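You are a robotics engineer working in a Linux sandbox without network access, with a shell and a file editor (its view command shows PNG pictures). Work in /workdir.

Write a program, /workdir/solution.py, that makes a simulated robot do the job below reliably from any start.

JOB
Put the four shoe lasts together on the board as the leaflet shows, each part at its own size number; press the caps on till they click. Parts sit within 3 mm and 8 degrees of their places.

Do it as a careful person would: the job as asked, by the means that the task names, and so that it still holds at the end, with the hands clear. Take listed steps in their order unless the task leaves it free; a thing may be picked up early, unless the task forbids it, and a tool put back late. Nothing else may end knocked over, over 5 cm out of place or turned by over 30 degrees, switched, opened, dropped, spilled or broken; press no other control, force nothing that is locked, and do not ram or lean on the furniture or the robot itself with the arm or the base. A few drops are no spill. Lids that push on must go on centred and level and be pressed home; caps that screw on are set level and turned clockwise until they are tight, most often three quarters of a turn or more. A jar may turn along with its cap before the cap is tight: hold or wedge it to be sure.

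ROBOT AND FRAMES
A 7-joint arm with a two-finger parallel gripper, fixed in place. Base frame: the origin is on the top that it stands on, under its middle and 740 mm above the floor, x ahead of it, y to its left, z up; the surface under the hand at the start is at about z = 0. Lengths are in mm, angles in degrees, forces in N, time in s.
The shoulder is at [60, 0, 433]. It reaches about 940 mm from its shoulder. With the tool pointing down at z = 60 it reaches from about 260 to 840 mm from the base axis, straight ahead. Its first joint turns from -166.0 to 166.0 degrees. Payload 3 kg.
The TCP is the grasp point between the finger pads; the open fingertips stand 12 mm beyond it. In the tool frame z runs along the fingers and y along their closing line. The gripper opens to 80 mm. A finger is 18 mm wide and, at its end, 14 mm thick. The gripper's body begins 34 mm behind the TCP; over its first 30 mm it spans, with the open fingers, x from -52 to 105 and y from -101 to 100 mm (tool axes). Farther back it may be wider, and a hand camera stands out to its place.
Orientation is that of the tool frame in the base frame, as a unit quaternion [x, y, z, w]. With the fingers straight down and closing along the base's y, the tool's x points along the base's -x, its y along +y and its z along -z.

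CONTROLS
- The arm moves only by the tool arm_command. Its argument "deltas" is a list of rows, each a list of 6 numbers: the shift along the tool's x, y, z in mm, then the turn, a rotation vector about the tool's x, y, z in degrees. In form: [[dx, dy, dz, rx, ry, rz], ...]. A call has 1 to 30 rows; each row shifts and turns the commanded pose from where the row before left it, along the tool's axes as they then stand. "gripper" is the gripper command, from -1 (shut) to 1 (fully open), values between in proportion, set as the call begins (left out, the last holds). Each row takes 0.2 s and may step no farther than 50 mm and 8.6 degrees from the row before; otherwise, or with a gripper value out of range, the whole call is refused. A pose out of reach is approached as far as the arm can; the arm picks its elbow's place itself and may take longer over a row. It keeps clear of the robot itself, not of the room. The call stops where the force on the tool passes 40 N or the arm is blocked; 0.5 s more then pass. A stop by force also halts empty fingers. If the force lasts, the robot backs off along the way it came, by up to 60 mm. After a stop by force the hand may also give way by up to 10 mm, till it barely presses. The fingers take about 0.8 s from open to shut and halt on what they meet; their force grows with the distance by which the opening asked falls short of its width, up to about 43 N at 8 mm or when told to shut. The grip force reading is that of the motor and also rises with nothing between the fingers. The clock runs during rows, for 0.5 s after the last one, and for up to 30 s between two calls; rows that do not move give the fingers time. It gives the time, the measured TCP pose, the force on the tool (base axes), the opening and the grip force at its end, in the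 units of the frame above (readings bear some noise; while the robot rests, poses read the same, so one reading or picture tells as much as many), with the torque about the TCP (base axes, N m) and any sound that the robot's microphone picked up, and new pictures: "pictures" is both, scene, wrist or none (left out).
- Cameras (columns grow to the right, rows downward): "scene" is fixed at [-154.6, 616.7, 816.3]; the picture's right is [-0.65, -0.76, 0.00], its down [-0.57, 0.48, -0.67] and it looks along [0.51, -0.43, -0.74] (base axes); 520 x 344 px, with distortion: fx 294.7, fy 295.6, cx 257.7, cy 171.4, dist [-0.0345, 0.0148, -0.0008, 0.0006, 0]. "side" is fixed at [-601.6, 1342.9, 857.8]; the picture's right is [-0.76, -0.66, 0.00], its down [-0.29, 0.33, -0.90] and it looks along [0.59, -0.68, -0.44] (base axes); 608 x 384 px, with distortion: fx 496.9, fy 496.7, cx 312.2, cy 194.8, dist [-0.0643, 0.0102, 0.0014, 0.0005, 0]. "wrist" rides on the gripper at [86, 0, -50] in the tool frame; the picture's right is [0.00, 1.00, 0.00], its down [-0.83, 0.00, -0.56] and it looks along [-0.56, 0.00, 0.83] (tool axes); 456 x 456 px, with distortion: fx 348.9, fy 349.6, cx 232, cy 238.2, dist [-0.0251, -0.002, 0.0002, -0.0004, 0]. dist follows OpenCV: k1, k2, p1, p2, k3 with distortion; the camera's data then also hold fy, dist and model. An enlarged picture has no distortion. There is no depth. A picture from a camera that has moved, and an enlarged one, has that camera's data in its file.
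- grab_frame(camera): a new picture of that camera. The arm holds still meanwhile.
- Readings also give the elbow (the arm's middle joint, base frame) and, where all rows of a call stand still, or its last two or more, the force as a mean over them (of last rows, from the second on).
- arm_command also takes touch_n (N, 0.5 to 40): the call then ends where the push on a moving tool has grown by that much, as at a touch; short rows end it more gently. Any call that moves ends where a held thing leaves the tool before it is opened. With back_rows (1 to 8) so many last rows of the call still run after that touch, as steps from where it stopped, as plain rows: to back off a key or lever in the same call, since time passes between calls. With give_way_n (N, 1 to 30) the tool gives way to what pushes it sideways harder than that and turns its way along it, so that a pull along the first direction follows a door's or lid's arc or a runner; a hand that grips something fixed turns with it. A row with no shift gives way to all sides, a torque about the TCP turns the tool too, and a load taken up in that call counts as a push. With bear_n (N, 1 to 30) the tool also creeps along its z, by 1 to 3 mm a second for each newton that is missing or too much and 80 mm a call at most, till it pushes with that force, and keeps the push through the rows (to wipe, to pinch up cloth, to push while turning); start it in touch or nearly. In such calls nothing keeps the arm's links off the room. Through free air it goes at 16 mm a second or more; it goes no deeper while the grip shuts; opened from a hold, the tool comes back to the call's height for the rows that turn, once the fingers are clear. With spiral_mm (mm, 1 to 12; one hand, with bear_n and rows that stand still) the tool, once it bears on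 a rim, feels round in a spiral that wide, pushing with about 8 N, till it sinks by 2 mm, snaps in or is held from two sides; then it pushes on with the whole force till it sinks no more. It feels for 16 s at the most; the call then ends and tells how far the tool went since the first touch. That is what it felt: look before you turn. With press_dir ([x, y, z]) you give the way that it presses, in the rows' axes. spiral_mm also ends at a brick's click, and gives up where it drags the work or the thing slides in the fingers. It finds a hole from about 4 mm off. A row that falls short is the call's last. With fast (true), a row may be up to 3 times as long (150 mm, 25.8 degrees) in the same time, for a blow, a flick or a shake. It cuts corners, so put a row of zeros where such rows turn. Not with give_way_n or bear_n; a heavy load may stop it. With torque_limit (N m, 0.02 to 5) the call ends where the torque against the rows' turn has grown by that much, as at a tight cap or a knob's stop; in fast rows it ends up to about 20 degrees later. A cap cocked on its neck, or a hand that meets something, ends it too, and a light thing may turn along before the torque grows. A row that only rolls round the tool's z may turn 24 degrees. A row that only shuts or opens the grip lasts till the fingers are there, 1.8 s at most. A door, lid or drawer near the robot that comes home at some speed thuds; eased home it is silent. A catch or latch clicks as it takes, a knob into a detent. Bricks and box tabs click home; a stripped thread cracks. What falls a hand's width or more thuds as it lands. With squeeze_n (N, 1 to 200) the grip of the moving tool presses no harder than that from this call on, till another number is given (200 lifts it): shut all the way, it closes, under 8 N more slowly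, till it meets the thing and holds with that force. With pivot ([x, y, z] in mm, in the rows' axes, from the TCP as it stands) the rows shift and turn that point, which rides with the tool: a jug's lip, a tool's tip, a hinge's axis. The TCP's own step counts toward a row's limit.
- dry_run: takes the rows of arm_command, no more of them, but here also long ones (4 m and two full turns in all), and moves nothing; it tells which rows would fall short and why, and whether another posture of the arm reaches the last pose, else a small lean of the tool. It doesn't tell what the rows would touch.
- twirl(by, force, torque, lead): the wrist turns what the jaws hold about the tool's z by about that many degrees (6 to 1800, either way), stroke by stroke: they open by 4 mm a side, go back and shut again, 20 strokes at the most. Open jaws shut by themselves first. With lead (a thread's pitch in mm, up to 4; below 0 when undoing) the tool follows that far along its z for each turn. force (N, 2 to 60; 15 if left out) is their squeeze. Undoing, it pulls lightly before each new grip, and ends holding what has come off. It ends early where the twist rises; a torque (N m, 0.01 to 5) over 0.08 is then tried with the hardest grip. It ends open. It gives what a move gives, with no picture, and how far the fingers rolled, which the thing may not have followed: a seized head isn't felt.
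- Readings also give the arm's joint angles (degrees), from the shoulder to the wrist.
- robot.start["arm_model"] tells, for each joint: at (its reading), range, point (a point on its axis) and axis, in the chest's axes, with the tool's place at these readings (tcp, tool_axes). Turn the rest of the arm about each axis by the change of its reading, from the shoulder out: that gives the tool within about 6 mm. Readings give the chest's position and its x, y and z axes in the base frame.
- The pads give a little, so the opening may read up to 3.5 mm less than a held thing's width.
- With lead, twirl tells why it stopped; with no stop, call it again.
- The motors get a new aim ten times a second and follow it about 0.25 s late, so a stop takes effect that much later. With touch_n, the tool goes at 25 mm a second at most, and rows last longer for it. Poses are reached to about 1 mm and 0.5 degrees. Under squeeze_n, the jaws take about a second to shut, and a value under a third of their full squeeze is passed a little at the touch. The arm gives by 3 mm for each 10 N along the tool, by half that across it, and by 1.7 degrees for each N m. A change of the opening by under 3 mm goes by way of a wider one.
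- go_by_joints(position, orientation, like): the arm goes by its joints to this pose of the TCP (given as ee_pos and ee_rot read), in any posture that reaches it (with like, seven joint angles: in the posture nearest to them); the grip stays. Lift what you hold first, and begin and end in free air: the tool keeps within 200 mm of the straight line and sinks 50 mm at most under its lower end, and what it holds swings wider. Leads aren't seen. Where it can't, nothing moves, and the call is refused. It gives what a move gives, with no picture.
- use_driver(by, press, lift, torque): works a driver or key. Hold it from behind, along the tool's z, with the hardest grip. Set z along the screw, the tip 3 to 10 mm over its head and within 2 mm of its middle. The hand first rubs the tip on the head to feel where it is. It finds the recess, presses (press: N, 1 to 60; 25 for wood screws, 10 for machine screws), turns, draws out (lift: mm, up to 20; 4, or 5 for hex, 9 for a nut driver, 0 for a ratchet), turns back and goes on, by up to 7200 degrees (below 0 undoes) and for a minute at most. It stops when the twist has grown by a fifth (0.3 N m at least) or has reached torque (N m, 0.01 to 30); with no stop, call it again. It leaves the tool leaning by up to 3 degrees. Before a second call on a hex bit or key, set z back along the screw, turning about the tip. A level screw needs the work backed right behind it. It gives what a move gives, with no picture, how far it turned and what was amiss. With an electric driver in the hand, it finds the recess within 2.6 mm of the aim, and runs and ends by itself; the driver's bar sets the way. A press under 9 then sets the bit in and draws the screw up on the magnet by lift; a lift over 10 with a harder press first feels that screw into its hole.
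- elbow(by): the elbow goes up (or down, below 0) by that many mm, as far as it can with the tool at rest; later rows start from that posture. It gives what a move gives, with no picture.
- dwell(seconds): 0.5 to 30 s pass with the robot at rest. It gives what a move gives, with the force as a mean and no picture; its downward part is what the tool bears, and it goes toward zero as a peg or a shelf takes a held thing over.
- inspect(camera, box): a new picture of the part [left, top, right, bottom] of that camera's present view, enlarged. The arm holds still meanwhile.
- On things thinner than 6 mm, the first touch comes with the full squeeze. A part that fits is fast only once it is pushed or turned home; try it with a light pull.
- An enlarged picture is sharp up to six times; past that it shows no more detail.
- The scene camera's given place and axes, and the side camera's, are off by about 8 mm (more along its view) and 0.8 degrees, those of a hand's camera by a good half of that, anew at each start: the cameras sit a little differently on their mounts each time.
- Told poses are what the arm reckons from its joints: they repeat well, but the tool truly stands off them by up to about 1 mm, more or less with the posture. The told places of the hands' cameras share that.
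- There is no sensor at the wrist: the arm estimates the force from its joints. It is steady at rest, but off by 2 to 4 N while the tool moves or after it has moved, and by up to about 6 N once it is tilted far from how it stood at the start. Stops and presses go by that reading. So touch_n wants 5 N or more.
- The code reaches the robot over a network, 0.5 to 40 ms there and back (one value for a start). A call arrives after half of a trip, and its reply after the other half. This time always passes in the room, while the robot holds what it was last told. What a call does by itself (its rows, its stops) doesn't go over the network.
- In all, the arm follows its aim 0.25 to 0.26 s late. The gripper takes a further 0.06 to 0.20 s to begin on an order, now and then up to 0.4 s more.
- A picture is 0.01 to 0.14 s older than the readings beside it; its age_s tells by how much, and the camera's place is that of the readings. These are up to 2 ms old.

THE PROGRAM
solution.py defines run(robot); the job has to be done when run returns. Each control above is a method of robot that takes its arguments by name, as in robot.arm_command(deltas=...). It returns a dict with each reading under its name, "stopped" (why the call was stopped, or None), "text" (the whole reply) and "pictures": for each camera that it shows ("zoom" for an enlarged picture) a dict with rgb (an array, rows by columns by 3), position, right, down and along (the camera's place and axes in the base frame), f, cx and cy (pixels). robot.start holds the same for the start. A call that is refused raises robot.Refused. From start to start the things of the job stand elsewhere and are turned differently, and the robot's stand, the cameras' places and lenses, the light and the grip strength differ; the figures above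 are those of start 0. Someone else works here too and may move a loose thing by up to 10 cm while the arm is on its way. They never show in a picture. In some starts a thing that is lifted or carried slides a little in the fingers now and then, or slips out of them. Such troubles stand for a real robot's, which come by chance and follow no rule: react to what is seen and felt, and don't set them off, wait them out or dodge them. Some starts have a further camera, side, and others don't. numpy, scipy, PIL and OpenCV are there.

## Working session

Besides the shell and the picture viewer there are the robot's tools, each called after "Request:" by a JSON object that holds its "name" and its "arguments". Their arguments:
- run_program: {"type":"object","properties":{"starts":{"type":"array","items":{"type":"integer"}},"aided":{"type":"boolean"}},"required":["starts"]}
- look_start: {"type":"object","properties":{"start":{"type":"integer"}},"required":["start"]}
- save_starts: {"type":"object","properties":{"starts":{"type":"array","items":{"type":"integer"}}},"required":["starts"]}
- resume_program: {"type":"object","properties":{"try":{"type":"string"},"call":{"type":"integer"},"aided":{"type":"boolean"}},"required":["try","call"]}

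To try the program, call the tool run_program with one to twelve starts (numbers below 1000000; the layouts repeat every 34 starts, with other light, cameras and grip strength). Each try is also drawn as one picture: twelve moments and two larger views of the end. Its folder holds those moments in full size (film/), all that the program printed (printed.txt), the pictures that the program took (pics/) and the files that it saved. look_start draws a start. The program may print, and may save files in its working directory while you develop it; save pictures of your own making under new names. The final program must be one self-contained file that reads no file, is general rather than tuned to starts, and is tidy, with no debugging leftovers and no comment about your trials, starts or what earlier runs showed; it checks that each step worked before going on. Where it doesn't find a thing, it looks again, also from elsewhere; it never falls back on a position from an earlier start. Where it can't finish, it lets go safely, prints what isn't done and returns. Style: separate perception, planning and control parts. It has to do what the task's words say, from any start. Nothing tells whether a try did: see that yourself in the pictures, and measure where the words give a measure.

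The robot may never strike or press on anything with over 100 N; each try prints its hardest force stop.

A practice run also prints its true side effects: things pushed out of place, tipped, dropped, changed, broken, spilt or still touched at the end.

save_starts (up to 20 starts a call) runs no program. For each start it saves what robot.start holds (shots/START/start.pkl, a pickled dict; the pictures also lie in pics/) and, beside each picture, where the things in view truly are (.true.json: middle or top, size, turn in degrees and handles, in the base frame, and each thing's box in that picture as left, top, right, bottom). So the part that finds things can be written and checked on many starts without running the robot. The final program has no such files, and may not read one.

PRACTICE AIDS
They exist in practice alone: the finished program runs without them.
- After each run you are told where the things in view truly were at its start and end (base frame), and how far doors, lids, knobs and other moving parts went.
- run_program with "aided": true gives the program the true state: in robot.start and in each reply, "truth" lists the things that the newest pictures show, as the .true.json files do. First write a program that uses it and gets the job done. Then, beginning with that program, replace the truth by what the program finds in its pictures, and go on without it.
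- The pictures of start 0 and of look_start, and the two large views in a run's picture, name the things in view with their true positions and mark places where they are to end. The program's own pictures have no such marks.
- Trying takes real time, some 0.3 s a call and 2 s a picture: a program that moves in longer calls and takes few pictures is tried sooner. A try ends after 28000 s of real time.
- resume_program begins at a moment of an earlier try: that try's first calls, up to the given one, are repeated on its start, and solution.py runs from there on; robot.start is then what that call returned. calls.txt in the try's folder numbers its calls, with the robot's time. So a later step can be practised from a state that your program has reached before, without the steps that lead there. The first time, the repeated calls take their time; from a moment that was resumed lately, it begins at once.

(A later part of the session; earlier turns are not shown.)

Request:
{"name": "run_program", "arguments": {"starts": [0,1,2,3,6,9,11,12,17,18,20,27], "aided": true}}

```text
start 0: the program ran to its end; ended at 24 s after 17 calls; force stops 0; side effects: none; picture: runs/009_start0/film.png
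truly, at the start (base frame, mm): heel block middle [416.0, -269.0, 30.0], turned -24.0 degrees; last forepart middle [297.0, 326.0, 25.0], turned 175.0 degrees; heel block middle [85.0, 460.0, 32.0], turned -32.0 degrees; last forepart middle [404.0, -376.0, 27.0], turned 5.0 degrees; heel block middle [301.0, -373.0, 33.0], turned 92.0 degrees; last forepart middle [492.0, 475.0, 28.0], turned 70.0 degrees; heel block middle [469.0, 338.0, 35.0], turned -80.0 degrees; last forepart middle [280.0, -186.0, 30.0], turned 102.0 degrees; size cap middle [323.0, 552.0, 6.0], turned -30.0 degrees; size cap middle [603.0, -262.0, 6.0], turned 25.0 degrees; size cap middle [337.0, -262.0, 6.0], turned 104.0 degrees; size cap middle [72.0, 278.0, 6.0], turned 44.0 degrees
truly, at the end (base frame, mm): heel block middle [416.0, -269.0, 30.0], turned -24.0 degrees; last forepart middle [297.0, 326.0, 25.0], turned 175.0 degrees; heel block middle [85.0, 460.0, 32.0], turned -32.0 degrees; last forepart middle [404.0, -376.0, 27.0], turned 5.0 degrees; heel block middle [301.0, -373.0, 33.0], turned 92.0 degrees; last forepart middle [492.0, 475.0, 28.0], turned 70.0 degrees; heel block middle [469.0, 338.0, 35.0], turned -80.0 degrees; last forepart middle [280.0, -186.0, 30.0], turned 102.0 degrees; size cap middle [323.0, 552.0, 6.0], turned -30.0 degrees; size cap middle [337.0, -262.0, 6.0], turned 104.0 degrees; size cap middle [72.0, 278.0, 6.0], turned 44.0 degrees
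go [ 299.5 -382.1  460. ] err [-0.6  0.4  0.4] [-0.11 -0.11 -0.  ] F [-0.4, 0.5, -3.2] w 79.9 j [-56.4, -18.2, -1.5, 133.8, -0.5, 64.3, -57.6] t 1.3
go [ 264.5 -326.2  460. ] err [ 0.1 -0.1  0. ] [ 0.01  0.17 -0.39] F [0.4, -0.9, -0.1] w 79.9 j [-64.5, -16.9, 6.0, 129.8, 1.4, 87.0, -1.1] t 3.5
go [  67.  -384.9  460. ] err [ 0.9  0.4 -0.4] [-0.21 -0.13  0.17] F [-2.7, 1.7, -1.8] w 79.9 j [-79.6, -17.2, -8.5, 130.1, -1.8, 86.7, 1.9] t 5.8
go [-132.5 -333.4  460. ] err [ 0.4  0.4 -0.2] [ 0.21 -0.09 -0.04] F [0.4, 0.2, -1.4] w 79.9 j [-94.7, -18.4, -22.9, 129.8, -5.5, 87.4, 6.0] t 7.5
go [ 126.9 -379.2  460. ] err [-0.7  0.2 -0.5] [-0.14 -0.02 -0.12] F [0.1, 1.6, 0.1] w 79.9 j [-75.4, -17.0, -4.3, 130.1, -1.0, 86.7, 1.1] t 10.2
go [ 354.9 -247.5  460. ] err [-0.4  0.3  0.1] [ 0.08  0.08 -0.15] F [-1.7, 0.4, -0.8] w 79.9 j [-56.1, -17.5, 14.6, 129.9, 3.4, 87.2, -3.6] t 12.1
go [445.   0. 460.] err [-0.7  0.4  0.3] [-0.23  0.04  0.04] F [-1.0, -0.8, -3.0] w 79.9 j [-36.0, -20.4, 32.5, 129.8, 8.2, 87.7, -8.7] t 14.2
go [354.9 247.5 460. ] err [ 0.6 -0.6 -0.6] [ 0.06 -0.13 -0.22] F [-1.4, 1.1, -1.3] w 79.9 j [-15.7, -26.9, 48.8, 129.4, 15.3, 89.4, -16.3] t 16.9
go [126.9 379.2 460. ] err [ 0.4 -0.4 -0.5] [-0.13 -0.12 -0.11] F [1.4, -0.6, -2.1] w 79.9 j [11.7, -35.5, 57.7, 128.7, 22.2, 92.7, -24.1] t 18.9
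go [-132.5  333.4  460. ] err [ 0.7  1.6 -0.8] [ 0.01 -0.24 -0.17] F [0.5, -0.3, -1.6] w 79.9 j [150.5, -18.9, -27.7, 129.6, -6.8, 87.4, 7.3] t 24.1

start 1: the program ran to its end; ended at 24 s after 18 calls; force stops 0; side effects: none; picture: runs/009_start1/film.png
truly, at the start (base frame, mm): heel block middle [231.0, -313.0, 30.0], turned 52.0 degrees; last forepart middle [267.0, 588.0, 25.0], turned 81.0 degrees; heel block middle [336.0, 452.0, 32.0], turned -129.0 degrees; last forepart middle [294.0, -178.0, 27.0], turned 82.0 degrees; heel block middle [171.0, -207.0, 33.0], turned 99.0 degrees; last forepart middle [458.0, 564.0, 28.0], turned -6.0 degrees; heel block middle [29.0, 421.0, 35.0], turned -11.0 degrees; last forepart middle [254.0, -91.0, 30.0], turned -94.0 degrees; size cap middle [140.0, 593.0, 6.0], turned 11.0 degrees; size cap middle [385.0, -238.0, 6.0], turned -90.0 degrees; size cap middle [538.0, -110.0, 6.0], turned 139.0 degrees; size cap middle [360.0, 585.0, 6.0], turned 99.0 degrees; leaflet middle [546.0, 185.0, 133.0], turned -90.0 degrees
truly, at the end (base frame, mm): heel block middle [231.0, -313.0, 30.0], turned 52.0 degrees; last forepart middle [267.0, 588.0, 25.0], turned 81.0 degrees; heel block middle [336.0, 452.0, 32.0], turned -129.0 degrees; last forepart middle [294.0, -178.0, 27.0], turned 82.0 degrees; heel block middle [171.0, -207.0, 33.0], turned 99.0 degrees; last forepart middle [458.0, 564.0, 28.0], turned -6.0 degrees; heel block middle [29.0, 421.0, 35.0], turned -11.0 degrees; last forepart middle [254.0, -91.0, 30.0], turned -94.0 degrees; size cap middle [140.0, 593.0, 6.0], turned 11.0 degrees; size cap middle [385.0, -238.0, 6.0], turned -90.0 degrees; size cap middle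 [538.0, -110.0, 6.0], turned 139.0 degrees; size cap middle [360.0, 585.0, 6.0], turned 99.0 degrees
go [ 446.2 -189.7  460. ] err [-0.7  0.   0.1] [ 0.   -0.23  0.  ] F [0.3, -0.8, -1.8] w 79.9 j [-25.6, -21.9, -0.5, 137.3, -0.2, 64.4, -26.0] t 1.3
go [ 405.6 -169.7  460. ] err [-0.1  0.1  0.1] [-0.18 -0.11  0.03] F [0.0, -0.7, -0.9] w 79.9 j [-29.0, -17.0, 2.6, 130.1, 0.6, 86.7, -0.5] t 2.8
go [ 267.2 -324.5  460. ] err [-0.3 -1.   0.1] [-0.14 -0.07 -0.22] F [0.1, 0.0, -1.4] w 79.9 j [-43.3, -17.3, -13.0, 129.9, -2.9, 86.9, 3.3] t 4.5
go [  68.6 -384.9  460. ] err [ 0.3 -0.4 -0.5] [-0.21  0.03 -0.04] F [-0.9, -1.0, -0.7] w 79.9 j [-59.4, -19.0, -26.5, 129.9, -6.5, 87.2, 7.0] t 6.7
go [-132.5 -333.4  460. ] err [-0.   0.1 -0.4] [ 0.13 -0.02  0.22] F [0.9, -0.3, -1.9] w 79.9 j [-74.3, -22.7, -40.8, 129.6, -11.3, 88.4, 12.0] t 8.6
go [ 126.9 -379.2  460. ] err [0.8 0.1 0. ] [ 0.03  0.   -0.19] F [0.1, -1.6, 1.2] w 79.9 j [-53.9, -18.5, -23.6, 129.9, -5.6, 87.2, 6.3] t 10.5
go [ 354.9 -247.5  460. ] err [ 0.2 -0.5 -0.2] [ 0.18  0.04 -0.17] F [0.4, 0.7, 0.3] w 79.9 j [-35.7, -16.8, -4.1, 129.8, -0.7, 87.0, 0.9] t 12.6
go [445.   0. 460.] err [-0.2 -1.9 -0.2] [-0.15 -0.19 -0.21] F [-1.4, -1.9, -1.4] w 79.9 j [-15.4, -17.5, 13.8, 130.1, 3.1, 86.8, -3.4] t 15.2
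go [354.9 247.5 460. ] err [ 0.6 -1.3 -0.6] [-0.02  0.08 -0.23] F [1.0, -1.0, -0.8] w 79.9 j [2.9, -20.4, 33.2, 129.8, 8.6, 87.8, -9.2] t 17.2
go [126.9 379.2 460. ] err [ 0.4 -0.6 -0.7] [ 0.05 -0.13 -0.03] F [-0.6, 0.0, 1.2] w 79.9 j [23.6, -27.5, 49.4, 129.5, 15.7, 89.5, -16.9] t 19.1
go [-132.5  333.4  460. ] err [ 2.1  1.  -0.2] [ 0.06 -0.14 -0.18] F [-0.6, -1.0, -1.1] w 79.9 j [151.8, -19.4, -29.0, 129.8, -7.3, 87.4, 7.6] t 24.2

start 2: the program ran to its end; ended at 22 s after 17 calls; force stops 0; side effects: none; picture: runs/009_start2/film.png
truly, at the start (base frame, mm): heel block middle [451.0, -171.0, 30.0], turned -165.0 degrees; last forepart middle [91.0, 523.0, 25.0], turned -174.0 degrees; heel block middle [-131.0, 394.0, 32.0], turned -111.0 degrees; last forepart middle [571.0, 31.0, 27.0], turned 164.0 degrees; heel block middle [587.0, 173.0, 33.0], turned -64.0 degrees; last forepart middle [-44.0, 628.0, 28.0], turned 12.0 degrees; heel block middle [2.0, 373.0, 35.0], turned -42.0 degrees; last forepart middle [372.0, 26.0, 30.0], turned -62.0 degrees; size cap middle [123.0, 751.0, 6.0], turned 110.0 degrees; size cap middle [491.0, 144.0, 6.0], turned -126.0 degrees; size cap middle [691.0, 139.0, 6.0], turned -75.0 degrees; size cap middle [-20.0, 458.0, 6.0], turned -84.0 degrees; leaflet middle [406.0, 407.0, 133.0], turned -45.0 degrees
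truly, at the end (base frame, mm): heel block middle [451.0, -171.0, 30.0], turned -165.0 degrees; last forepart middle [91.0, 523.0, 25.0], turned -174.0 degrees; heel block middle [-131.0, 394.0, 32.0], turned -111.0 degrees; last forepart middle [571.0, 31.0, 27.0], turned 164.0 degrees; heel block middle [587.0, 173.0, 33.0], turned -64.0 degrees; last forepart middle [-44.0, 628.0, 28.0], turned 12.0 degrees; heel block middle [2.0, 373.0, 35.0], turned -42.0 degrees; last forepart middle [372.0, 26.0, 30.0], turned -62.0 degrees; size cap middle [123.0, 751.0, 6.0], turned 110.0 degrees; size cap middle [491.0, 144.0, 6.0], turned -126.0 degrees; size cap middle [691.0, 139.0, 6.0], turned -75.0 degrees; size cap middle [-20.0, 458.0, 6.0], turned -84.0 degrees
go [492.2 266.9 460. ] err [-0.4  0.   0.4] [ 0.   -0.11  0.  ] F [-0.7, -1.1, -1.1] w 79.9 j [29.5, -8.1, 2.1, 123.5, 0.3, 64.5, 31.5] t 1.3
go [387.6 202.3 460. ] err [ 0.  -0.1 -0.6] [-0.08 -0.04 -0.11] F [0.5, -1.5, -0.6] w 79.9 j [31.7, -16.8, 0.1, 129.9, -0.1, 86.9, 0.2] t 3.0
go [154.1 373.3 460. ] err [ 0.1 -0.3 -0.1] [-0.11 -0.06  0.14] F [-1.3, -1.7, -0.4] w 79.9 j [53.9, -17.9, 20.0, 129.8, 4.6, 87.2, -5.0] t 5.7
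go [-132.5  333.4  460. ] err [-0.7  0.9  0.2] [ 0.17  0.09 -0.05] F [-1.5, -1.7, 0.2] w 79.9 j [151.5, -19.3, -28.5, 129.8, -7.0, 87.2, 7.6] t 10.2
go [126.9 379.2 460. ] err [-0.2  0.6  0. ] [-0.03  0.11 -0.15] F [-1.7, -1.7, -1.6] w 79.9 j [124.2, -22.1, -39.6, 129.4, -10.6, 88.3, 11.6] t 12.2
go [354.9 247.5 460. ] err [ 0.2  0.6 -0.1] [ 0.22  0.19 -0.02] F [-0.9, -1.6, -2.0] w 79.9 j [102.2, -30.6, -53.8, 129.0, -18.3, 90.8, 19.9] t 14.1
go [445.   0. 460.] err [0.2 0.4 0.3] [ 0.23 -0.19 -0.04] F [-0.8, -2.5, -1.4] w 79.9 j [74.7, -42.3, -61.0, 128.2, -27.0, 95.5, 29.6] t 16.0
go [ 354.9 -247.5  460. ] err [-0.1  0.1  0.3] [-0.16  0.03  0.03] F [-2.1, -0.9, -1.1] w 79.9 j [43.0, -53.3, -63.8, 127.0, -34.2, 101.6, 37.8] t 17.9
go [ 126.9 -379.2  460. ] err [0.2 0.6 0.2] [0.01 0.12 0.07] F [-2.5, -0.9, -1.3] w 79.9 j [9.1, -63.6, -64.1, 125.9, -39.9, 107.8, 44.8] t 19.9
go [-132.5 -333.4  460. ] err [0.4 0.  0.7] [-0.04  0.01  0.31] F [-1.9, -1.5, 1.0] w 79.9 j [-25.3, -73.4, -63.0, 124.7, -44.8, 114.6, 51.0] t 22.0

start 3: the program ran to its end; ended at 22 s after 18 calls; force stops 0; side effects: none; picture: runs/009_start3/film.png
truly, at the start (base frame, mm): heel block middle [324.0, -475.0, 30.0], turned -152.0 degrees; last forepart middle [351.0, 351.0, 25.0], turned -27.0 degrees; heel block middle [220.0, 211.0, 32.0], turned 63.0 degrees; last forepart middle [419.0, -370.0, 27.0], turned -95.0 degrees; heel block middle [132.0, -365.0, 33.0], turned -99.0 degrees; last forepart middle [44.0, 256.0, 28.0], turned -8.0 degrees; heel block middle [212.0, 439.0, 35.0], turned 52.0 degrees; last forepart middle [320.0, -280.0, 30.0], turned -98.0 degrees; size cap middle [441.0, 336.0, 6.0], turned 52.0 degrees; size cap middle [474.0,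 -265.0, 6.0], turned -11.0 degrees; size cap middle [498.0, -219.0, 6.0], turned -162.0 degrees; size cap middle [538.0, 334.0, 6.0], turned 90.0 degrees; leaflet middle [536.0, 31.0, 133.0], turned -89.0 degrees
truly, at the end (base frame, mm): heel block middle [324.0, -475.0, 30.0], turned -152.0 degrees; last forepart middle [351.0, 351.0, 25.0], turned -27.0 degrees; heel block middle [220.0, 211.0, 32.0], turned 63.0 degrees; last forepart middle [419.0, -370.0, 27.0], turned -95.0 degrees; heel block middle [132.0, -365.0, 33.0], turned -99.0 degrees; last forepart middle [44.0, 256.0, 28.0], turned -8.0 degrees; heel block middle [212.0, 439.0, 35.0], turned 52.0 degrees; last forepart middle [320.0, -280.0, 30.0], turned -98.0 degrees; size cap middle [441.0, 336.0, 6.0], turned 52.0 degrees; size cap middle [474.0, -265.0, 6.0], turned -11.0 degrees; size cap middle [498.0, -219.0, 6.0], turned -162.0 degrees; size cap middle [538.0, 334.0, 6.0], turned 90.0 degrees
go [510.7 221.5 460. ] err [-0.3  0.   0.6] [ 0.   -0.11  0.  ] F [0.3, 0.4, -0.4] w 79.9 j [24.6, -9.1, 1.5, 124.6, 0.2, 64.4, 26.0] t 1.1
go [405.5 169.8 460. ] err [ 0.1 -0.2 -0.4] [ 0.09 -0.22  0.01] F [2.6, 1.2, 2.4] w 79.9 j [26.4, -16.9, -0.3, 130.1, 0.0, 86.7, 0.0] t 2.7
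go [267.2 324.5 460. ] err [-0.4  0.5  0.4] [-0.16 -0.13 -0.12] F [1.4, 1.3, 2.0] w 79.9 j [40.9, -17.4, 15.2, 129.8, 3.4, 87.2, -3.5] t 4.4
go [ 68.6 384.9 460. ] err [-0.4  0.5  0.3] [0.04 0.2  0.09] F [2.3, -0.1, 2.7] w 79.9 j [57.2, -19.3, 28.5, 129.8, 7.1, 87.4, -7.7] t 6.0
go [-132.5  333.4  460. ] err [-0.3 -0.2  0.2] [ 0.17  0.09 -0.05] F [1.5, -0.4, 3.1] w 79.9 j [153.5, -19.8, -30.2, 129.9, -7.6, 87.4, 8.3] t 9.8
go [126.9 379.2 460. ] err [0.2 0.3 0.6] [0.24 0.21 0.07] F [1.2, 0.1, 3.8] w 79.9 j [124.3, -22.6, -39.6, 129.7, -10.9, 88.2, 11.5] t 11.9
go [354.9 247.5 460. ] err [ 0.1 -0.1  0.2] [ 0.08 -0.13 -0.11] F [1.9, 1.4, 1.1] w 79.9 j [102.4, -31.1, -53.8, 129.1, -18.8, 90.9, 20.4] t 13.9
go [445.   0. 460.] err [-0.1  0.3  0. ] [ 0.32  0.28 -0.17] F [1.6, 0.9, 3.0] w 79.9 j [75.4, -42.6, -61.5, 127.9, -27.1, 96.1, 29.9] t 15.8
go [ 354.9 -247.5  460. ] err [-0.2  0.8  0.2] [ 0.06 -0.03 -0.05] F [0.9, 0.1, 0.7] w 79.9 j [43.2, -53.8, -63.8, 127.0, -34.3, 101.8, 38.2] t 17.8
go [ 126.9 -379.2  460. ] err [0.5 0.2 0.4] [-0.2  -0.17  0.19] F [1.6, 1.1, 0.7] w 79.9 j [9.3, -64.0, -64.0, 125.9, -40.1, 107.9, 44.9] t 19.8
go [-132.5 -333.4  460. ] err [ 0.4 -0.3  0.2] [ 0.16  0.01 -0.03] F [1.3, 0.3, 0.2] w 79.9 j [-25.2, -73.3, -63.1, 124.5, -44.8, 114.6, 51.3] t 21.8

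start 6: the program ran to its end; ended at 21 s after 17 calls; force stops 0; side effects: none; picture: runs/009_start6/film.png
truly, at the start (base frame, mm): heel block middle [189.0, -335.0, 30.0], turned -95.0 degrees; last forepart middle [455.0, 173.0, 25.0], turned -108.0 degrees; heel block middle [294.0, 163.0, 32.0], turned -98.0 degrees; last forepart middle [389.0, -498.0, 27.0], turned -88.0 degrees; heel block middle [78.0, -487.0, 33.0], turned -133.0 degrees; last forepart middle [514.0, 387.0, 28.0], turned 62.0 degrees; heel block middle [264.0, 390.0, 35.0], turned -36.0 degrees; last forepart middle [386.0, -387.0, 30.0], turned 29.0 degrees; size cap middle [195.0, -436.0, 6.0], turned -74.0 degrees; size cap middle [571.0, -482.0, 6.0], turned 108.0 degrees; size cap middle [450.0, 279.0, 6.0], turned 34.0 degrees; leaflet middle [586.0, -166.0, 133.0], turned -94.0 degrees
truly, at the end (base frame, mm): heel block middle [189.0, -335.0, 30.0], turned -95.0 degrees; last forepart middle [455.0, 173.0, 25.0], turned -108.0 degrees; heel block middle [294.0, 163.0, 32.0], turned -98.0 degrees; last forepart middle [389.0, -498.0, 27.0], turned -88.0 degrees; heel block middle [78.0, -487.0, 33.0], turned -133.0 degrees; last forepart middle [514.0, 387.0, 28.0], turned 62.0 degrees; heel block middle [264.0, 390.0, 35.0], turned -36.0 degrees; last forepart middle [386.0, -387.0, 30.0], turned 29.0 degrees; size cap middle [195.0, -436.0, 6.0], turned -74.0 degrees; size cap middle [571.0, -482.0, 6.0], turned 108.0 degrees; size cap middle [450.0, 279.0, 6.0], turned 34.0 degrees
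go [ 315.8 -384.7  460. ] err [0.  0.4 0.3] [-0.11 -0.11 -0.11] F [1.3, 0.3, -0.1] w 80.1 j [-55.1, -16.2, -1.2, 131.9, -0.3, 64.2, -56.0] t 1.1
go [ 273.2 -320.6  460. ] err [0.2 0.2 0.5] [-0.08 -0.07 -0.24] F [3.0, 0.9, 0.2] w 80.1 j [-62.7, -17.0, 5.7, 130.0, 1.4, 86.9, -1.2] t 3.3
go [  72.2 -384.8  460. ] err [-0.7  0.2  0.2] [-0.04 -0.38 -0.15] F [2.4, 0.6, 0.0] w 80.1 j [-75.9, -17.2, -11.5, 129.9, -2.3, 87.0, 2.6] t 4.8
go [-132.5 -333.4  460. ] err [ 0.3  0.8 -0.3] [ 0.06 -0.04 -0.05] F [2.1, 0.1, 1.2] w 80.1 j [-91.7, -18.9, -25.7, 130.0, -6.2, 87.3, 6.7] t 6.5
go [ 126.9 -379.2  460. ] err [0.4 0.1 0. ] [-0.12 -0.01 -0.19] F [2.9, -0.6, -0.7] w 80.1 j [-72.1, -17.1, -7.2, 130.0, -1.6, 86.8, 1.9] t 8.4
go [ 354.9 -247.5  460. ] err [ 0.6  0.8 -0.2] [ 0.24 -0.24  0.05] F [1.0, -0.5, -0.6] w 80.1 j [-52.9, -17.2, 11.7, 129.9, 2.9, 87.0, -3.0] t 10.4
go [445.   0. 460.] err [ 0.6  0.1 -0.2] [ 0.07  0.15 -0.25] F [-0.8, 1.2, -0.6] w 80.1 j [-35.6, -19.9, 32.0, 129.6, 8.1, 87.8, -8.5] t 12.3
go [354.9 247.5 460. ] err [ 1.2  0.1 -0.2] [ 0.09 -0.12 -0.  ] F [0.9, -0.4, 0.6] w 80.1 j [-15.3, -26.5, 48.5, 129.3, 15.0, 89.3, -16.2] t 14.2
go [126.9 379.2 460. ] err [ 1.1  0.3 -0.4] [ 0.02 -0.33 -0.24] F [-0.2, -2.6, 1.3] w 80.1 j [12.5, -34.6, 57.3, 128.8, 21.5, 92.2, -23.3] t 16.2
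go [-132.5  333.4  460. ] err [ 1.1  1.4 -0.7] [ 0.06 -0.14 -0.18] F [0.4, -0.6, 0.7] w 80.1 j [151.5, -19.2, -28.7, 129.8, -7.1, 87.3, 7.5] t 20.7

start 9: the program ran to its end; ended at 24 s after 18 calls; force stops 0; side effects: none; picture: runs/009_start9/film.png
truly, at the start (base frame, mm): heel block middle [623.0, -205.0, 30.0], turned 39.0 degrees; last forepart middle [-123.0, 322.0, 25.0], turned -173.0 degrees; heel block middle [-66.0, 529.0, 32.0], turned 61.0 degrees; last forepart middle [710.0, -30.0, 27.0], turned -23.0 degrees; heel block middle [327.0, -135.0, 33.0], turned 97.0 degrees; last forepart middle [152.0, 533.0, 28.0], turned -23.0 degrees; heel block middle [26.0, 355.0, 35.0], turned -86.0 degrees; last forepart middle [552.0, 57.0, 30.0], turned -66.0 degrees; size cap middle [31.0, 544.0, 6.0], turned 157.0 degrees; size cap middle [506.0, -130.0, 6.0], turned -36.0 degrees; size cap middle [518.0, -79.0, 6.0], turned 174.0 degrees; size cap middle [-12.0, 672.0, 6.0], turned -165.0 degrees; leaflet middle [463.0, 384.0, 133.0], turned -44.0 degrees
truly, at the end (base frame, mm): heel block middle [623.0, -205.0, 30.0], turned 39.0 degrees; last forepart middle [-123.0, 322.0, 25.0], turned -173.0 degrees; heel block middle [-66.0, 529.0, 32.0], turned 61.0 degrees; last forepart middle [710.0, -30.0, 27.0], turned -23.0 degrees; heel block middle [327.0, -135.0, 33.0], turned 97.0 degrees; last forepart middle [152.0, 533.0, 28.0], turned -23.0 degrees; heel block middle [26.0, 355.0, 35.0], turned -86.0 degrees; last forepart middle [552.0, 57.0, 30.0], turned -66.0 degrees; size cap middle [31.0, 544.0, 6.0], turned 157.0 degrees; size cap middle [506.0, -130.0, 6.0], turned -36.0 degrees; size cap middle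 [518.0, -79.0, 6.0], turned 174.0 degrees; size cap middle [-12.0, 672.0, 6.0], turned -165.0 degrees
go [545.7  95.9 460. ] err [-0.5  0.2  0.7] [ 0.   -0.11 -0.  ] F [-1.1, 0.4, 0.9] w 80.0 j [9.4, -10.4, 1.7, 125.9, 0.3, 64.3, 10.8] t 1.1
go [437.7  74.6 460. ] err [-0.5 -0.8  0.3] [-0.08 -0.21  0.16] F [-1.8, -0.2, 0.0] w 80.0 j [10.3, -17.1, 0.8, 130.2, 0.1, 86.7, -0.3] t 2.3
go [320.4 283.6 460. ] err [-0.1 -0.1 -0.5] [-0.02 -0.01 -0.04] F [-1.7, -1.4, 1.0] w 80.0 j [27.4, -17.8, 18.2, 130.0, 4.3, 87.0, -4.5] t 4.7
go [102.1 382.7 460. ] err [ 0.2 -0.7 -0.1] [0.11 0.08 0.25] F [-0.7, -0.3, 1.8] w 80.0 j [45.1, -21.1, 34.7, 129.9, 9.1, 87.7, -10.1] t 6.6
go [-132.5  333.4  460. ] err [ 0.5  0.2 -0.4] [-0.2   0.17  0.01] F [-0.6, -0.6, 2.1] w 80.0 j [154.0, -19.8, -30.9, 129.8, -7.5, 87.6, 8.0] t 11.2
go [126.9 379.2 460. ] err [-1.   0.3 -0.1] [-0.21 -0.14  0.22] F [-0.7, -2.0, 0.5] w 80.0 j [126.6, -22.9, -41.4, 129.5, -11.6, 88.6, 12.4] t 13.9
go [354.9 247.5 460. ] err [-0.4  0.1 -0.2] [ 0.18  0.29 -0.02] F [-1.9, -0.5, 1.0] w 80.0 j [104.0, -32.0, -55.0, 129.0, -19.4, 91.3, 21.1] t 15.8
go [445.   0. 460.] err [ 0.   0.2 -0.1] [-0.07  0.15  0.25] F [-1.4, 0.6, 1.6] w 80.0 j [76.2, -43.7, -61.8, 127.9, -28.1, 96.6, 30.5] t 17.8
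go [ 354.9 -247.5  460. ] err [0.7 0.6 0.2] [-0.11 -0.23  0.1 ] F [-0.1, 1.4, 0.0] w 80.0 j [43.9, -54.8, -63.9, 126.9, -35.1, 102.2, 38.7] t 20.4
go [ 126.9 -379.2  460. ] err [ 0.5  1.  -0.6] [ 0.23 -0.18  0.02] F [0.3, 0.5, 0.4] w 80.0 j [9.9, -65.0, -64.2, 125.7, -40.4, 108.6, 45.6] t 22.4
go [-132.5 -333.4  460. ] err [ 0.5 -0.2 -0.6] [ 0.1  -0.2   0.25] F [-0.5, 1.3, 1.6] w 80.0 j [-24.6, -74.5, -63.0, 124.5, -45.3, 115.3, 51.7] t 24.3

start 11: the program ran to its end; ended at 22 s after 17 calls; force stops 0; side effects: none; picture: runs/009_start11/film.png
truly, at the start (base frame, mm): heel block middle [34.0, -434.0, 30.0], turned 95.0 degrees; last forepart middle [483.0, 88.0, 25.0], turned -105.0 degrees; heel block middle [699.0, 4.0, 32.0], turned -135.0 degrees; last forepart middle [-11.0, -261.0, 27.0], turned -150.0 degrees; heel block middle [-122.0, -339.0, 33.0], turned 145.0 degrees; last forepart middle [662.0, -99.0, 28.0], turned 37.0 degrees; heel block middle [401.0, 331.0, 35.0], turned 174.0 degrees; last forepart middle [98.0, -572.0, 30.0], turned -28.0 degrees; size cap middle [403.0, 204.0, 6.0], turned -177.0 degrees; size cap middle [220.0, -521.0, 6.0], turned 141.0 degrees; size cap middle [159.0, -454.0, 6.0], turned -47.0 degrees; size cap middle [431.0, 165.0, 6.0], turned -111.0 degrees; leaflet middle [472.0, -333.0, 133.0], turned -138.0 degrees
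truly, at the end (base frame, mm): heel block middle [34.0, -434.0, 30.0], turned 95.0 degrees; last forepart middle [483.0, 88.0, 25.0], turned -105.0 degrees; heel block middle [699.0, 4.0, 32.0], turned -135.0 degrees; last forepart middle [-11.0, -261.0, 27.0], turned -150.0 degrees; heel block middle [-122.0, -339.0, 33.0], turned 145.0 degrees; last forepart middle [662.0, -99.0, 28.0], turned 37.0 degrees; heel block middle [401.0, 331.0, 35.0], turned 174.0 degrees; last forepart middle [98.0, -572.0, 30.0], turned -28.0 degrees; size cap middle [403.0, 204.0, 6.0], turned -177.0 degrees; size cap middle [220.0, -521.0, 6.0], turned 141.0 degrees; size cap middle [159.0, -454.0, 6.0], turned -47.0 degrees; size cap middle [431.0, 165.0, 6.0], turned -111.0 degrees
go [ 407.1 -263.4  460. ] err [ 0.3 -0.3 -0.1] [ 0.   -0.11  0.  ] F [-0.3, -1.5, -0.7] w 79.9 j [-35.6, -20.7, -1.5, 136.2, -0.5, 64.4, -36.8] t 1.3
go [ 366.7 -232.7  460. ] err [-0.5 -0.4 -0.3] [ 0.17 -0.14  0.1 ] F [0.7, -1.6, -1.7] w 79.9 j [-40.1, -16.8, 2.5, 130.0, 0.7, 86.9, -0.8] t 3.0
go [ 136.1 -377.4  460. ] err [-0.5 -0.1 -0.3] [ 0.22 -0.09 -0.05] F [1.0, -1.0, -1.8] w 79.9 j [-60.8, -17.4, -16.3, 129.8, -3.6, 87.2, 3.9] t 5.1
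go [-132.5 -333.4  460. ] err [ 0.1 -0.2  0.1] [ 0.11 -0.17  0.09] F [-0.4, -0.4, -1.9] w 79.9 j [-81.1, -20.8, -35.0, 129.6, -9.0, 87.9, 9.6] t 7.2
go [ 126.9 -379.2  460. ] err [ 0.8 -0.  -0.6] [-0.05 -0.13  0.03] F [1.0, -0.6, -1.7] w 79.9 j [-60.3, -17.7, -17.9, 130.0, -4.1, 86.9, 4.4] t 9.3
go [ 354.9 -247.5  460. ] err [ 0.9  0.1 -0.3] [0.11 0.05 0.1 ] F [0.6, -1.6, -0.4] w 79.9 j [-42.1, -16.6, 2.0, 129.8, 0.5, 87.0, -0.6] t 11.4
go [445.   0. 460.] err [ 0.5 -0.2 -0.7] [-0.27  0.04 -0.19] F [0.4, -2.3, -1.8] w 79.9 j [-23.4, -18.1, 21.3, 129.9, 4.9, 87.0, -5.0] t 13.5
go [354.9 247.5 460. ] err [ 0.9 -0.2 -0.3] [-0.32 -0.03 -0.07] F [-0.5, -1.6, -1.4] w 79.9 j [-3.7, -21.9, 39.1, 129.5, 10.3, 88.3, -11.1] t 15.4
go [126.9 379.2 460. ] err [ 0.5 -0.2 -0.4] [-0.09  0.25  0.15] F [-0.5, -0.6, -0.8] w 79.9 j [17.6, -30.7, 53.7, 129.0, 18.6, 91.0, -20.3] t 17.5
go [-132.5  333.4  460. ] err [ 0.9  0.6 -0.4] [-0.27 -0.18  0.05] F [-1.1, -0.6, -1.4] w 79.9 j [151.4, -19.1, -28.6, 129.6, -7.0, 87.7, 7.4] t 22.0

start 12: the program ran to its end; ended at 24 s after 18 calls; force stops 0; side effects: none; picture: runs/009_start12/film.png
truly, at the start (base frame, mm): heel block middle [241.0, -464.0, 30.0], turned -99.0 degrees; last forepart middle [541.0, 407.0, 25.0], turned -154.0 degrees; heel block middle [196.0, 334.0, 32.0], turned -103.0 degrees; last forepart middle [311.0, -315.0, 27.0], turned -136.0 degrees; heel block middle [101.0, -288.0, 33.0], turned 90.0 degrees; last forepart middle [260.0, 460.0, 28.0], turned -175.0 degrees; heel block middle [66.0, 423.0, 35.0], turned 147.0 degrees; last forepart middle [371.0, -143.0, 30.0], turned -84.0 degrees; size cap middle [-13.0, 462.0, 6.0], turned -120.0 degrees; size cap middle [486.0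, -226.0, 6.0], turned -4.0 degrees; size cap middle [159.0, -143.0, 6.0], turned 117.0 degrees; size cap middle [409.0, 282.0, 6.0], turned 38.0 degrees; leaflet middle [551.0, 50.0, 133.0], turned -89.0 degrees
truly, at the end (base frame, mm): heel block middle [241.0, -464.0, 30.0], turned -99.0 degrees; last forepart middle [541.0, 407.0, 25.0], turned -154.0 degrees; heel block middle [196.0, 334.0, 32.0], turned -103.0 degrees; last forepart middle [311.0, -315.0, 27.0], turned -136.0 degrees; heel block middle [101.0, -288.0, 33.0], turned 90.0 degrees; last forepart middle [260.0, 460.0, 28.0], turned -175.0 degrees; heel block middle [66.0, 423.0, 35.0], turned 147.0 degrees; last forepart middle [371.0, -143.0, 30.0], turned -84.0 degrees; size cap middle [-13.0, 462.0, 6.0], turned -120.0 degrees; size cap middle [486.0, -226.0, 6.0], turned -4.0 degrees; size cap middle [159.0, -143.0, 6.0], turned 117.0 degrees; size cap middle [409.0, 282.0, 6.0], turned 38.0 degrees
go [ 454.6 -169.5  460. ] err [-0.3 -0.6  0.5] [ 0.   -0.11 -0.11] F [-0.2, 1.4, -0.6] w 80.1 j [12.4, -26.2, -32.0, 136.9, -15.0, 66.3, -11.0] t 1.1
go [ 413.7 -152.   460. ] err [ 0.3 -0.3  0.1] [ 0.03 -0.25 -0.2 ] F [0.2, -0.1, -0.2] w 80.1 j [9.3, -19.6, -29.5, 129.8, -7.2, 87.4, 7.9] t 2.5
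go [ 278.1 -317.3  460. ] err [ 0.3 -0.5 -0.3] [ 0.25 -0.08 -0.01] F [-1.2, 0.1, 1.0] w 80.1 j [-6.4, -23.8, -43.7, 129.4, -12.3, 88.8, 13.2] t 4.8
go [  75.1 -384.7  460. ] err [-0.7  0.3 -0.6] [ 0.29 -0.25 -0.32] F [-0.3, 0.5, 1.1] w 80.1 j [-24.2, -31.7, -54.9, 129.0, -19.1, 91.3, 20.9] t 6.3
go [-132.5 -333.4  460. ] err [-0.   0.9 -0.4] [ 0.23 -0.08 -0.14] F [-0.9, 0.4, -0.8] w 80.1 j [-52.2, -35.0, -57.4, 128.8, -21.9, 92.7, 23.9] t 8.6
go [ 126.9 -379.2  460. ] err [-1.  -0.2 -0.1] [-0.06  0.06 -0.1 ] F [-0.1, -0.7, 1.0] w 80.1 j [-29.2, -24.7, -45.1, 129.5, -13.3, 88.9, 14.3] t 11.3
go [ 354.9 -247.5  460. ] err [-0.4 -0.2  0.1] [-0.12 -0.09 -0.25] F [-1.8, -0.9, -0.3] w 80.1 j [-8.7, -19.4, -28.4, 129.9, -7.1, 87.4, 7.6] t 13.3
go [445.   0. 460.] err [-0.3 -0.6  1.2] [ 0.09 -0.19 -0.13] F [-0.2, -0.7, 0.4] w 80.1 j [9.6, -17.3, -8.8, 130.0, -2.0, 86.9, 2.1] t 15.3
go [354.9 247.5 460. ] err [0.6 0.  1.1] [ 0.04 -0.02 -0.12] F [0.5, -1.0, 0.0] w 80.1 j [28.0, -17.2, 10.9, 129.8, 2.5, 87.1, -2.6] t 17.3
go [126.9 379.2 460. ] err [2.2 0.1 1.5] [ 0.15  0.08 -0.23] F [-1.3, 0.6, -0.4] w 80.1 j [48.8, -19.3, 27.9, 129.6, 6.9, 87.5, -7.6] t 20.0
go [-132.5  333.4  460. ] err [1.3 1.  1. ] [ 0.38 -0.04 -0.11] F [0.0, 0.3, 0.0] w 80.1 j [150.6, -19.5, -27.8, 129.9, -7.1, 87.3, 7.5] t 23.9

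start 17: the program ran to its end; ended at 24 s after 17 calls; force stops 0; side effects: none; picture: runs/009_start17/film.png
truly, at the start (base frame, mm): heel block middle [138.0, -425.0, 30.0], turned 80.0 degrees; last forepart middle [410.0, 182.0, 25.0], turned -50.0 degrees; heel block middle [199.0, 224.0, 32.0], turned 143.0 degrees; last forepart middle [416.0, -465.0, 27.0], turned -164.0 degrees; heel block middle [518.0, -397.0, 33.0], turned 145.0 degrees; last forepart middle [411.0, 315.0, 28.0], turned -166.0 degrees; heel block middle [228.0, 351.0, 35.0], turned -12.0 degrees; last forepart middle [305.0, -361.0, 30.0], turned 168.0 degrees; size cap middle [169.0, 151.0, 6.0], turned -140.0 degrees; size cap middle [317.0, -599.0, 6.0], turned -32.0 degrees; size cap middle [197.0, -364.0, 6.0], turned 94.0 degrees; size cap middle [284.0, 233.0, 6.0], turned -103.0 degrees; leaflet middle [573.0, -101.0, 133.0], turned -93.0 degrees
truly, at the end (base frame, mm): heel block middle [138.0, -425.0, 30.0], turned 80.0 degrees; last forepart middle [410.0, 182.0, 25.0], turned -50.0 degrees; heel block middle [199.0, 224.0, 32.0], turned 143.0 degrees; last forepart middle [416.0, -465.0, 27.0], turned -164.0 degrees; heel block middle [518.0, -397.0, 33.0], turned 145.0 degrees; last forepart middle [411.0, 315.0, 28.0], turned -166.0 degrees; heel block middle [228.0, 351.0, 35.0], turned -12.0 degrees; last forepart middle [305.0, -361.0, 30.0], turned 168.0 degrees; size cap middle [169.0, 151.0, 6.0], turned -140.0 degrees; size cap middle [317.0, -599.0, 6.0], turned -32.0 degrees; size cap middle [197.0, -364.0, 6.0], turned 94.0 degrees; size cap middle [284.0, 233.0, 6.0], turned -103.0 degrees
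go [ 421.6 -240.2  460. ] err [ 0.2 -0.1  0. ] [-0.   -0.11  0.  ] F [-1.9, -1.7, 1.0] w 80.0 j [-31.0, -21.1, -2.4, 136.5, -0.9, 64.3, -32.8] t 1.6
go [ 380.7 -213.   460. ] err [ 0.1 -0.3 -0.1] [-0.23  0.18 -0.13] F [-1.9, -0.9, 0.6] w 80.0 j [-35.1, -16.8, 1.4, 129.9, 0.1, 86.8, -0.1] t 3.1
go [ 147.9 -374.8  460. ] err [1.1 0.2 0. ] [ 0.05  0.26 -0.13] F [-2.3, -0.5, 1.6] w 80.0 j [-56.7, -17.6, -18.1, 129.8, -4.2, 87.2, 4.8] t 5.8
go [-132.5 -333.4  460. ] err [1.2 0.5 0.5] [0.14 0.26 0.  ] F [-0.3, -0.5, -0.3] w 80.0 j [-78.3, -21.7, -37.1, 129.7, -10.2, 88.2, 11.1] t 7.9
go [ 126.9 -379.2  460. ] err [-0.2  0.1  0. ] [ 0.08  0.26 -0.24] F [-1.7, -1.4, 1.5] w 80.0 j [-57.7, -17.9, -20.2, 129.7, -4.8, 87.3, 5.4] t 10.7
go [ 354.9 -247.5  460. ] err [ 0.3  0.1 -0.5] [ 0.16  0.31 -0.17] F [-1.3, -2.4, 1.1] w 80.0 j [-37.4, -16.6, -2.4, 129.8, -0.4, 87.1, 0.7] t 12.6
go [445.   0. 460.] err [ 0.  -0.5  0.1] [-0.13  0.04 -0.09] F [-1.6, 1.4, 1.8] w 80.0 j [-19.2, -17.7, 17.4, 129.9, 4.0, 87.1, -4.3] t 14.6
go [354.9 247.5 460. ] err [ 1.4 -0.8 -0.1] [-0.   -0.03 -0.33] F [-2.1, 1.2, 1.3] w 80.0 j [0.0, -21.1, 35.7, 129.7, 9.4, 87.8, -10.0] t 17.3
go [126.9 379.2 460. ] err [ 0.3 -0.3  0. ] [-0.05 -0.21 -0.1 ] F [0.5, -1.0, 1.6] w 80.0 j [20.1, -29.3, 52.0, 129.2, 17.2, 90.3, -18.6] t 19.3
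go [-132.5  333.4  460. ] err [1.3 0.3 1. ] [-0.05 -0.07 -0.1 ] F [-1.0, -1.0, 2.6] w 80.0 j [151.2, -19.4, -28.4, 129.7, -7.1, 87.7, 7.5] t 23.7

start 18: the program ran to its end; ended at 24 s after 18 calls; force stops 0; side effects: none; picture: runs/009_start18/film.png
truly, at the start (base frame, mm): heel block middle [300.0, -593.0, 30.0], turned 98.0 degrees; last forepart middle [342.0, 276.0, 25.0], turned 26.0 degrees; heel block middle [220.0, 237.0, 32.0], turned 20.0 degrees; last forepart middle [196.0, -339.0, 27.0], turned 69.0 degrees; heel block middle [406.0, -348.0, 33.0], turned -68.0 degrees; last forepart middle [614.0, 253.0, 28.0], turned 78.0 degrees; heel block middle [216.0, 386.0, 35.0], turned 157.0 degrees; last forepart middle [472.0, -446.0, 30.0], turned 111.0 degrees; size cap middle [156.0, 74.0, 6.0], turned -70.0 degrees; size cap middle [299.0, -331.0, 6.0], turned -124.0 degrees; size cap middle [62.0, -359.0, 6.0], turned 58.0 degrees; leaflet middle [577.0, -95.0, 133.0], turned -89.0 degrees
truly, at the end (base frame, mm): heel block middle [300.0, -593.0, 30.0], turned 98.0 degrees; last forepart middle [342.0, 276.0, 25.0], turned 26.0 degrees; heel block middle [220.0, 237.0, 32.0], turned 20.0 degrees; last forepart middle [196.0, -339.0, 27.0], turned 69.0 degrees; heel block middle [406.0, -348.0, 33.0], turned -68.0 degrees; last forepart middle [614.0, 253.0, 28.0], turned 78.0 degrees; heel block middle [216.0, 386.0, 35.0], turned 157.0 degrees; last forepart middle [472.0, -446.0, 30.0], turned 111.0 degrees; size cap middle [156.0, 74.0, 6.0], turned -70.0 degrees; size cap middle [299.0, -331.0, 6.0], turned -124.0 degrees; size cap middle [62.0, -359.0, 6.0], turned 58.0 degrees
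go [ 469.8 -120.7  460. ] err [-0.4 -0.2  0.3] [ 0.   -0.23  0.  ] F [-0.1, 0.1, -0.1] w 79.9 j [23.3, -27.9, -35.5, 137.1, -17.2, 67.0, -2.1] t 1.4
go [ 429.3 -108.8  460. ] err [-0.1 -0.1  0. ] [-0.07 -0.09  0.19] F [-0.1, 0.3, 0.6] w 79.9 j [21.7, -20.7, -34.2, 129.7, -9.0, 87.8, 9.4] t 2.7
go [ 302.6 -299.   460. ] err [-0.1  0.1  0. ] [ 0.24 -0.23  0.25] F [0.7, 0.2, 0.9] w 79.9 j [3.4, -26.4, -47.9, 129.4, -14.6, 89.3, 15.5] t 5.2
go [  90.4 -383.8  460. ] err [-0.8  0.6 -0.5] [ 0.38 -0.09 -0.19] F [1.9, 0.4, 1.2] w 79.9 j [-17.4, -35.2, -57.8, 128.6, -21.9, 92.9, 23.9] t 6.9
go [-132.5 -333.4  460. ] err [-0.8 -0.2 -0.7] [-0.06 -0.14  0.18] F [2.4, 0.4, -0.2] w 79.9 j [-52.1, -35.1, -57.6, 128.7, -22.1, 92.5, 23.6] t 9.9
go [ 126.9 -379.2  460. ] err [-0.1  0.1 -0.6] [ 0.02  0.16 -0.16] F [0.5, 0.1, -0.8] w 79.9 j [-28.5, -24.8, -45.5, 129.4, -13.5, 89.0, 14.6] t 11.8
go [ 354.9 -247.5  460. ] err [ 0.4 -0.4 -0.5] [ 0.18 -0.1   0.08] F [0.3, -0.3, 0.1] w 79.9 j [-9.6, -19.0, -27.6, 129.7, -6.6, 87.4, 7.0] t 13.8
go [445.   0. 460.] err [ 0.  -0.9  0.3] [-0.13  0.15 -0.09] F [-0.7, -0.8, 2.3] w 79.9 j [10.7, -17.1, -9.8, 129.8, -2.3, 87.1, 2.5] t 15.7
go [354.9 247.5 460. ] err [ 0.6 -0.6  0.7] [ 0.06 -0.13 -0.22] F [-0.5, -0.1, 1.6] w 79.9 j [29.1, -17.3, 9.8, 130.0, 2.3, 86.8, -2.4] t 17.7
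go [126.9 379.2 460. ] err [0.8 0.2 0.3] [-0.02 -0.01  0.12] F [1.1, 0.5, -0.2] w 79.9 j [47.8, -19.4, 29.0, 129.7, 7.1, 87.5, -7.9] t 19.8
go [-132.5  333.4  460. ] err [ 0.8  0.6 -0.2] [-0.07  0.07 -0.23] F [0.5, -0.4, -1.2] w 79.9 j [152.3, -19.5, -29.3, 129.7, -7.2, 87.5, 7.8] t 23.7

start 20: the program ran to its end; ended at 23 s after 18 calls; force stops 0; side effects: none; picture: runs/009_start20/film.png
truly, at the start (base frame, mm): heel block middle [344.0, -240.0, 30.0], turned -110.0 degrees; last forepart middle [591.0, 594.0, 25.0], turned 88.0 degrees; heel block middle [216.0, 651.0, 32.0], turned -112.0 degrees; last forepart middle [493.0, -260.0, 27.0], turned 53.0 degrees; heel block middle [180.0, -245.0, 33.0], turned -171.0 degrees; last forepart middle [598.0, 411.0, 28.0], turned -74.0 degrees; heel block middle [179.0, 527.0, 35.0], turned -118.0 degrees; last forepart middle [411.0, -124.0, 30.0], turned -111.0 degrees; size cap middle [281.0, 443.0, 6.0], turned -121.0 degrees; size cap middle [417.0, 466.0, 6.0], turned -166.0 degrees; leaflet middle [591.0, 130.0, 133.0], turned -90.0 degrees
truly, at the end (base frame, mm): heel block middle [344.0, -240.0, 30.0], turned -110.0 degrees; last forepart middle [591.0, 594.0, 25.0], turned 88.0 degrees; heel block middle [216.0, 651.0, 32.0], turned -112.0 degrees; last forepart middle [493.0, -260.0, 27.0], turned 53.0 degrees; heel block middle [180.0, -245.0, 33.0], turned -171.0 degrees; last forepart middle [598.0, 411.0, 28.0], turned -74.0 degrees; heel block middle [179.0, 527.0, 35.0], turned -118.0 degrees; last forepart middle [411.0, -124.0, 30.0], turned -111.0 degrees; size cap middle [281.0, 443.0, 6.0], turned -121.0 degrees; size cap middle [417.0, 466.0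, 6.0], turned -166.0 degrees
go [483.2 -46.1 460. ] err [-1.  -0.2  0.1] [-0.   -0.11  0.  ] F [1.2, 0.2, -1.2] w 79.9 j [14.1, -24.0, -18.5, 137.9, -8.2, 65.1, 0.6] t 1.4
go [442.7 -41.7 460. ] err [-0.3 -0.5  0.3] [ 0.18 -0.18  0.02] F [-0.3, -2.5, -0.4] w 79.9 j [13.7, -18.0, -18.2, 130.0, -4.2, 87.0, 4.4] t 2.5
go [ 336.3 -268.1  460. ] err [-0.1 -1.2 -0.5] [ 0.12 -0.05  0.22] F [0.0, -0.5, -0.1] w 79.9 j [-4.2, -21.0, -36.0, 129.6, -9.4, 87.9, 9.8] t 4.3
go [ 113.1 -381.3  460. ] err [ 1.2 -1.1  0.2] [-0.18  0.13  0.16] F [0.3, -0.3, -0.2] w 79.9 j [-23.9, -27.9, -50.6, 129.1, -16.4, 89.9, 17.5] t 6.8
go [-132.5 -333.4  460. ] err [-0.1 -1.7  0.3] [-0.02  0.04  0.06] F [0.7, -1.9, -1.1] w 79.9 j [-50.8, -35.7, -58.3, 128.3, -22.5, 92.9, 24.4] t 9.4
go [ 126.9 -379.2  460. ] err [ 0.8 -0.6  0.1] [0.11 0.03 0.14] F [0.3, 0.1, -0.3] w 79.9 j [-27.6, -25.0, -46.2, 129.2, -13.7, 89.2, 14.7] t 11.4
go [ 354.9 -247.5  460. ] err [ 0.3 -0.2  0.6] [0.27 0.11 0.2 ] F [1.2, -0.8, -0.6] w 79.9 j [-7.4, -19.4, -29.5, 129.6, -7.2, 87.7, 7.6] t 13.5
go [445.   0. 460.] err [-0.2 -0.6 -0.1] [0.02 0.04 0.11] F [1.3, 0.4, 0.0] w 79.9 j [10.7, -17.1, -9.8, 129.9, -2.3, 87.0, 2.3] t 15.6
go [354.9 247.5 460. ] err [ 0.3 -0.6  0.2] [-0.07  0.32  0.01] F [-0.1, -1.1, 0.4] w 79.9 j [31.4, -16.8, 7.7, 129.7, 1.8, 87.2, -2.1] t 17.5
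go [126.9 379.2 460. ] err [ 0.1 -0.7  0.4] [-0.14 -0.28 -0.08] F [-0.4, -0.4, -0.3] w 79.9 j [49.9, -19.2, 27.2, 129.8, 6.5, 87.6, -7.0] t 19.4
go [-132.5  333.4  460. ] err [-0.5 -0.4  0. ] [ 0.16 -0.19 -0.17] F [0.1, -1.8, -0.1] w 79.9 j [152.0, -19.5, -28.8, 129.8, -7.3, 87.5, 8.0] t 23.2

start 27: the program ran to its end; ended at 22 s after 18 calls; force stops 0; side effects: none; picture: runs/009_start27/film.png
truly, at the start (base frame, mm): heel block middle [388.0, -410.0, 30.0], turned 62.0 degrees; last forepart middle [420.0, 424.0, 25.0], turned 162.0 degrees; heel block middle [142.0, 449.0, 32.0], turned 44.0 degrees; last forepart middle [365.0, -243.0, 27.0], turned -34.0 degrees; heel block middle [259.0, -131.0, 33.0], turned 102.0 degrees; last forepart middle [272.0, 511.0, 28.0], turned 15.0 degrees; heel block middle [295.0, 644.0, 35.0], turned 156.0 degrees; last forepart middle [137.0, -207.0, 30.0], turned -167.0 degrees; size cap middle [487.0, 446.0, 6.0], turned 107.0 degrees; size cap middle [277.0, -323.0, 6.0], turned -46.0 degrees; size cap middle [483.0, -136.0, 6.0], turned 1.0 degrees; size cap middle [564.0, 480.0, 6.0], turned -88.0 degrees; leaflet middle [590.0, 132.0, 133.0], turned -90.0 degrees
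truly, at the end (base frame, mm): heel block middle [388.0, -410.0, 30.0], turned 62.0 degrees; last forepart middle [420.0, 424.0, 25.0], turned 162.0 degrees; heel block middle [142.0, 449.0, 32.0], turned 44.0 degrees; last forepart middle [365.0, -243.0, 27.0], turned -34.0 degrees; heel block middle [259.0, -131.0, 33.0], turned 102.0 degrees; last forepart middle [272.0, 511.0, 28.0], turned 15.0 degrees; heel block middle [295.0, 644.0, 35.0], turned 156.0 degrees; last forepart middle [137.0, -207.0, 30.0], turned -167.0 degrees; size cap middle [487.0, 446.0, 6.0], turned 107.0 degrees; size cap middle [277.0, -323.0, 6.0], turned -46.0 degrees; size cap middle [483.0, -136.0, 6.0], turned 1.0 degrees; size cap middle [564.0, 480.0, 6.0], turned -88.0 degrees
go [471.1 127.1 460. ] err [-0.2  0.1 -0.3] [ 0.   -0.23  0.  ] F [-0.2, 0.6, -0.8] w 80.0 j [14.0, -21.8, 2.9, 137.2, 1.2, 64.4, 16.2] t 1.4
go [427.8 113.7 460. ] err [-0.  -0.6 -0.4] [ 0.15 -0.29 -0.02] F [1.5, 0.2, 0.4] w 80.0 j [16.2, -17.0, 0.8, 130.2, 0.2, 86.6, -0.2] t 2.7
go [299.9 301.1 460. ] err [-0.5  0.8  0. ] [ 0.24 -0.06  0.15] F [2.4, -0.7, -0.2] w 80.0 j [32.3, -17.7, 17.4, 129.9, 4.2, 86.9, -4.4] t 4.5
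go [ 88.7 383.9 460. ] err [-0.6 -0.2 -0.1] [-0.05 -0.28 -0.12] F [2.0, 0.1, -0.4] w 80.0 j [48.7, -20.5, 33.5, 129.8, 8.5, 87.7, -8.8] t 6.4
go [-132.5  333.4  460. ] err [-0.2  0.4 -0.2] [-0.06 -0.04  0.05] F [1.2, 0.9, -1.8] w 80.0 j [152.3, -19.3, -29.1, 129.7, -7.2, 87.5, 7.7] t 10.3
go [126.9 379.2 460. ] err [ 0.3 -0.4 -0.6] [-0.02 -0.04 -0.04] F [-0.1, 1.2, -1.3] w 80.0 j [125.2, -22.7, -40.4, 129.7, -11.2, 88.3, 12.0] t 12.3
go [354.9 247.5 460. ] err [ 0.3 -0.1 -0.6] [0.1  0.26 0.1 ] F [-1.2, 1.0, -0.9] w 80.0 j [103.4, -31.4, -54.6, 129.0, -19.0, 91.1, 20.4] t 14.2
go [445.   0. 460.] err [ 0.   0.2 -0.5] [-0.02  0.04 -0.11] F [1.9, 1.3, 1.0] w 80.0 j [75.7, -43.2, -61.6, 128.0, -27.7, 96.1, 30.4] t 16.2
go [ 354.9 -247.5  460. ] err [ 0.5  0.3 -1. ] [0.23 0.   0.19] F [0.2, 0.1, 0.5] w 80.0 j [43.6, -54.2, -64.1, 126.9, -34.6, 101.9, 38.2] t 18.3
go [ 126.9 -379.2  460. ] err [ 0.4  0.3 -0.9] [-0.06  0.21  0.01] F [0.8, -1.0, 1.7] w 80.0 j [9.5, -64.1, -64.2, 125.9, -40.2, 108.1, 45.3] t 20.4
go [-132.5 -333.4  460. ] err [ 0.5 -0.1 -0.8] [ 0.    0.05 -0.04] F [0.9, -1.7, 0.6] w 80.0 j [-25.1, -73.8, -63.1, 124.7, -45.1, 114.7, 51.4] t 22.3
```

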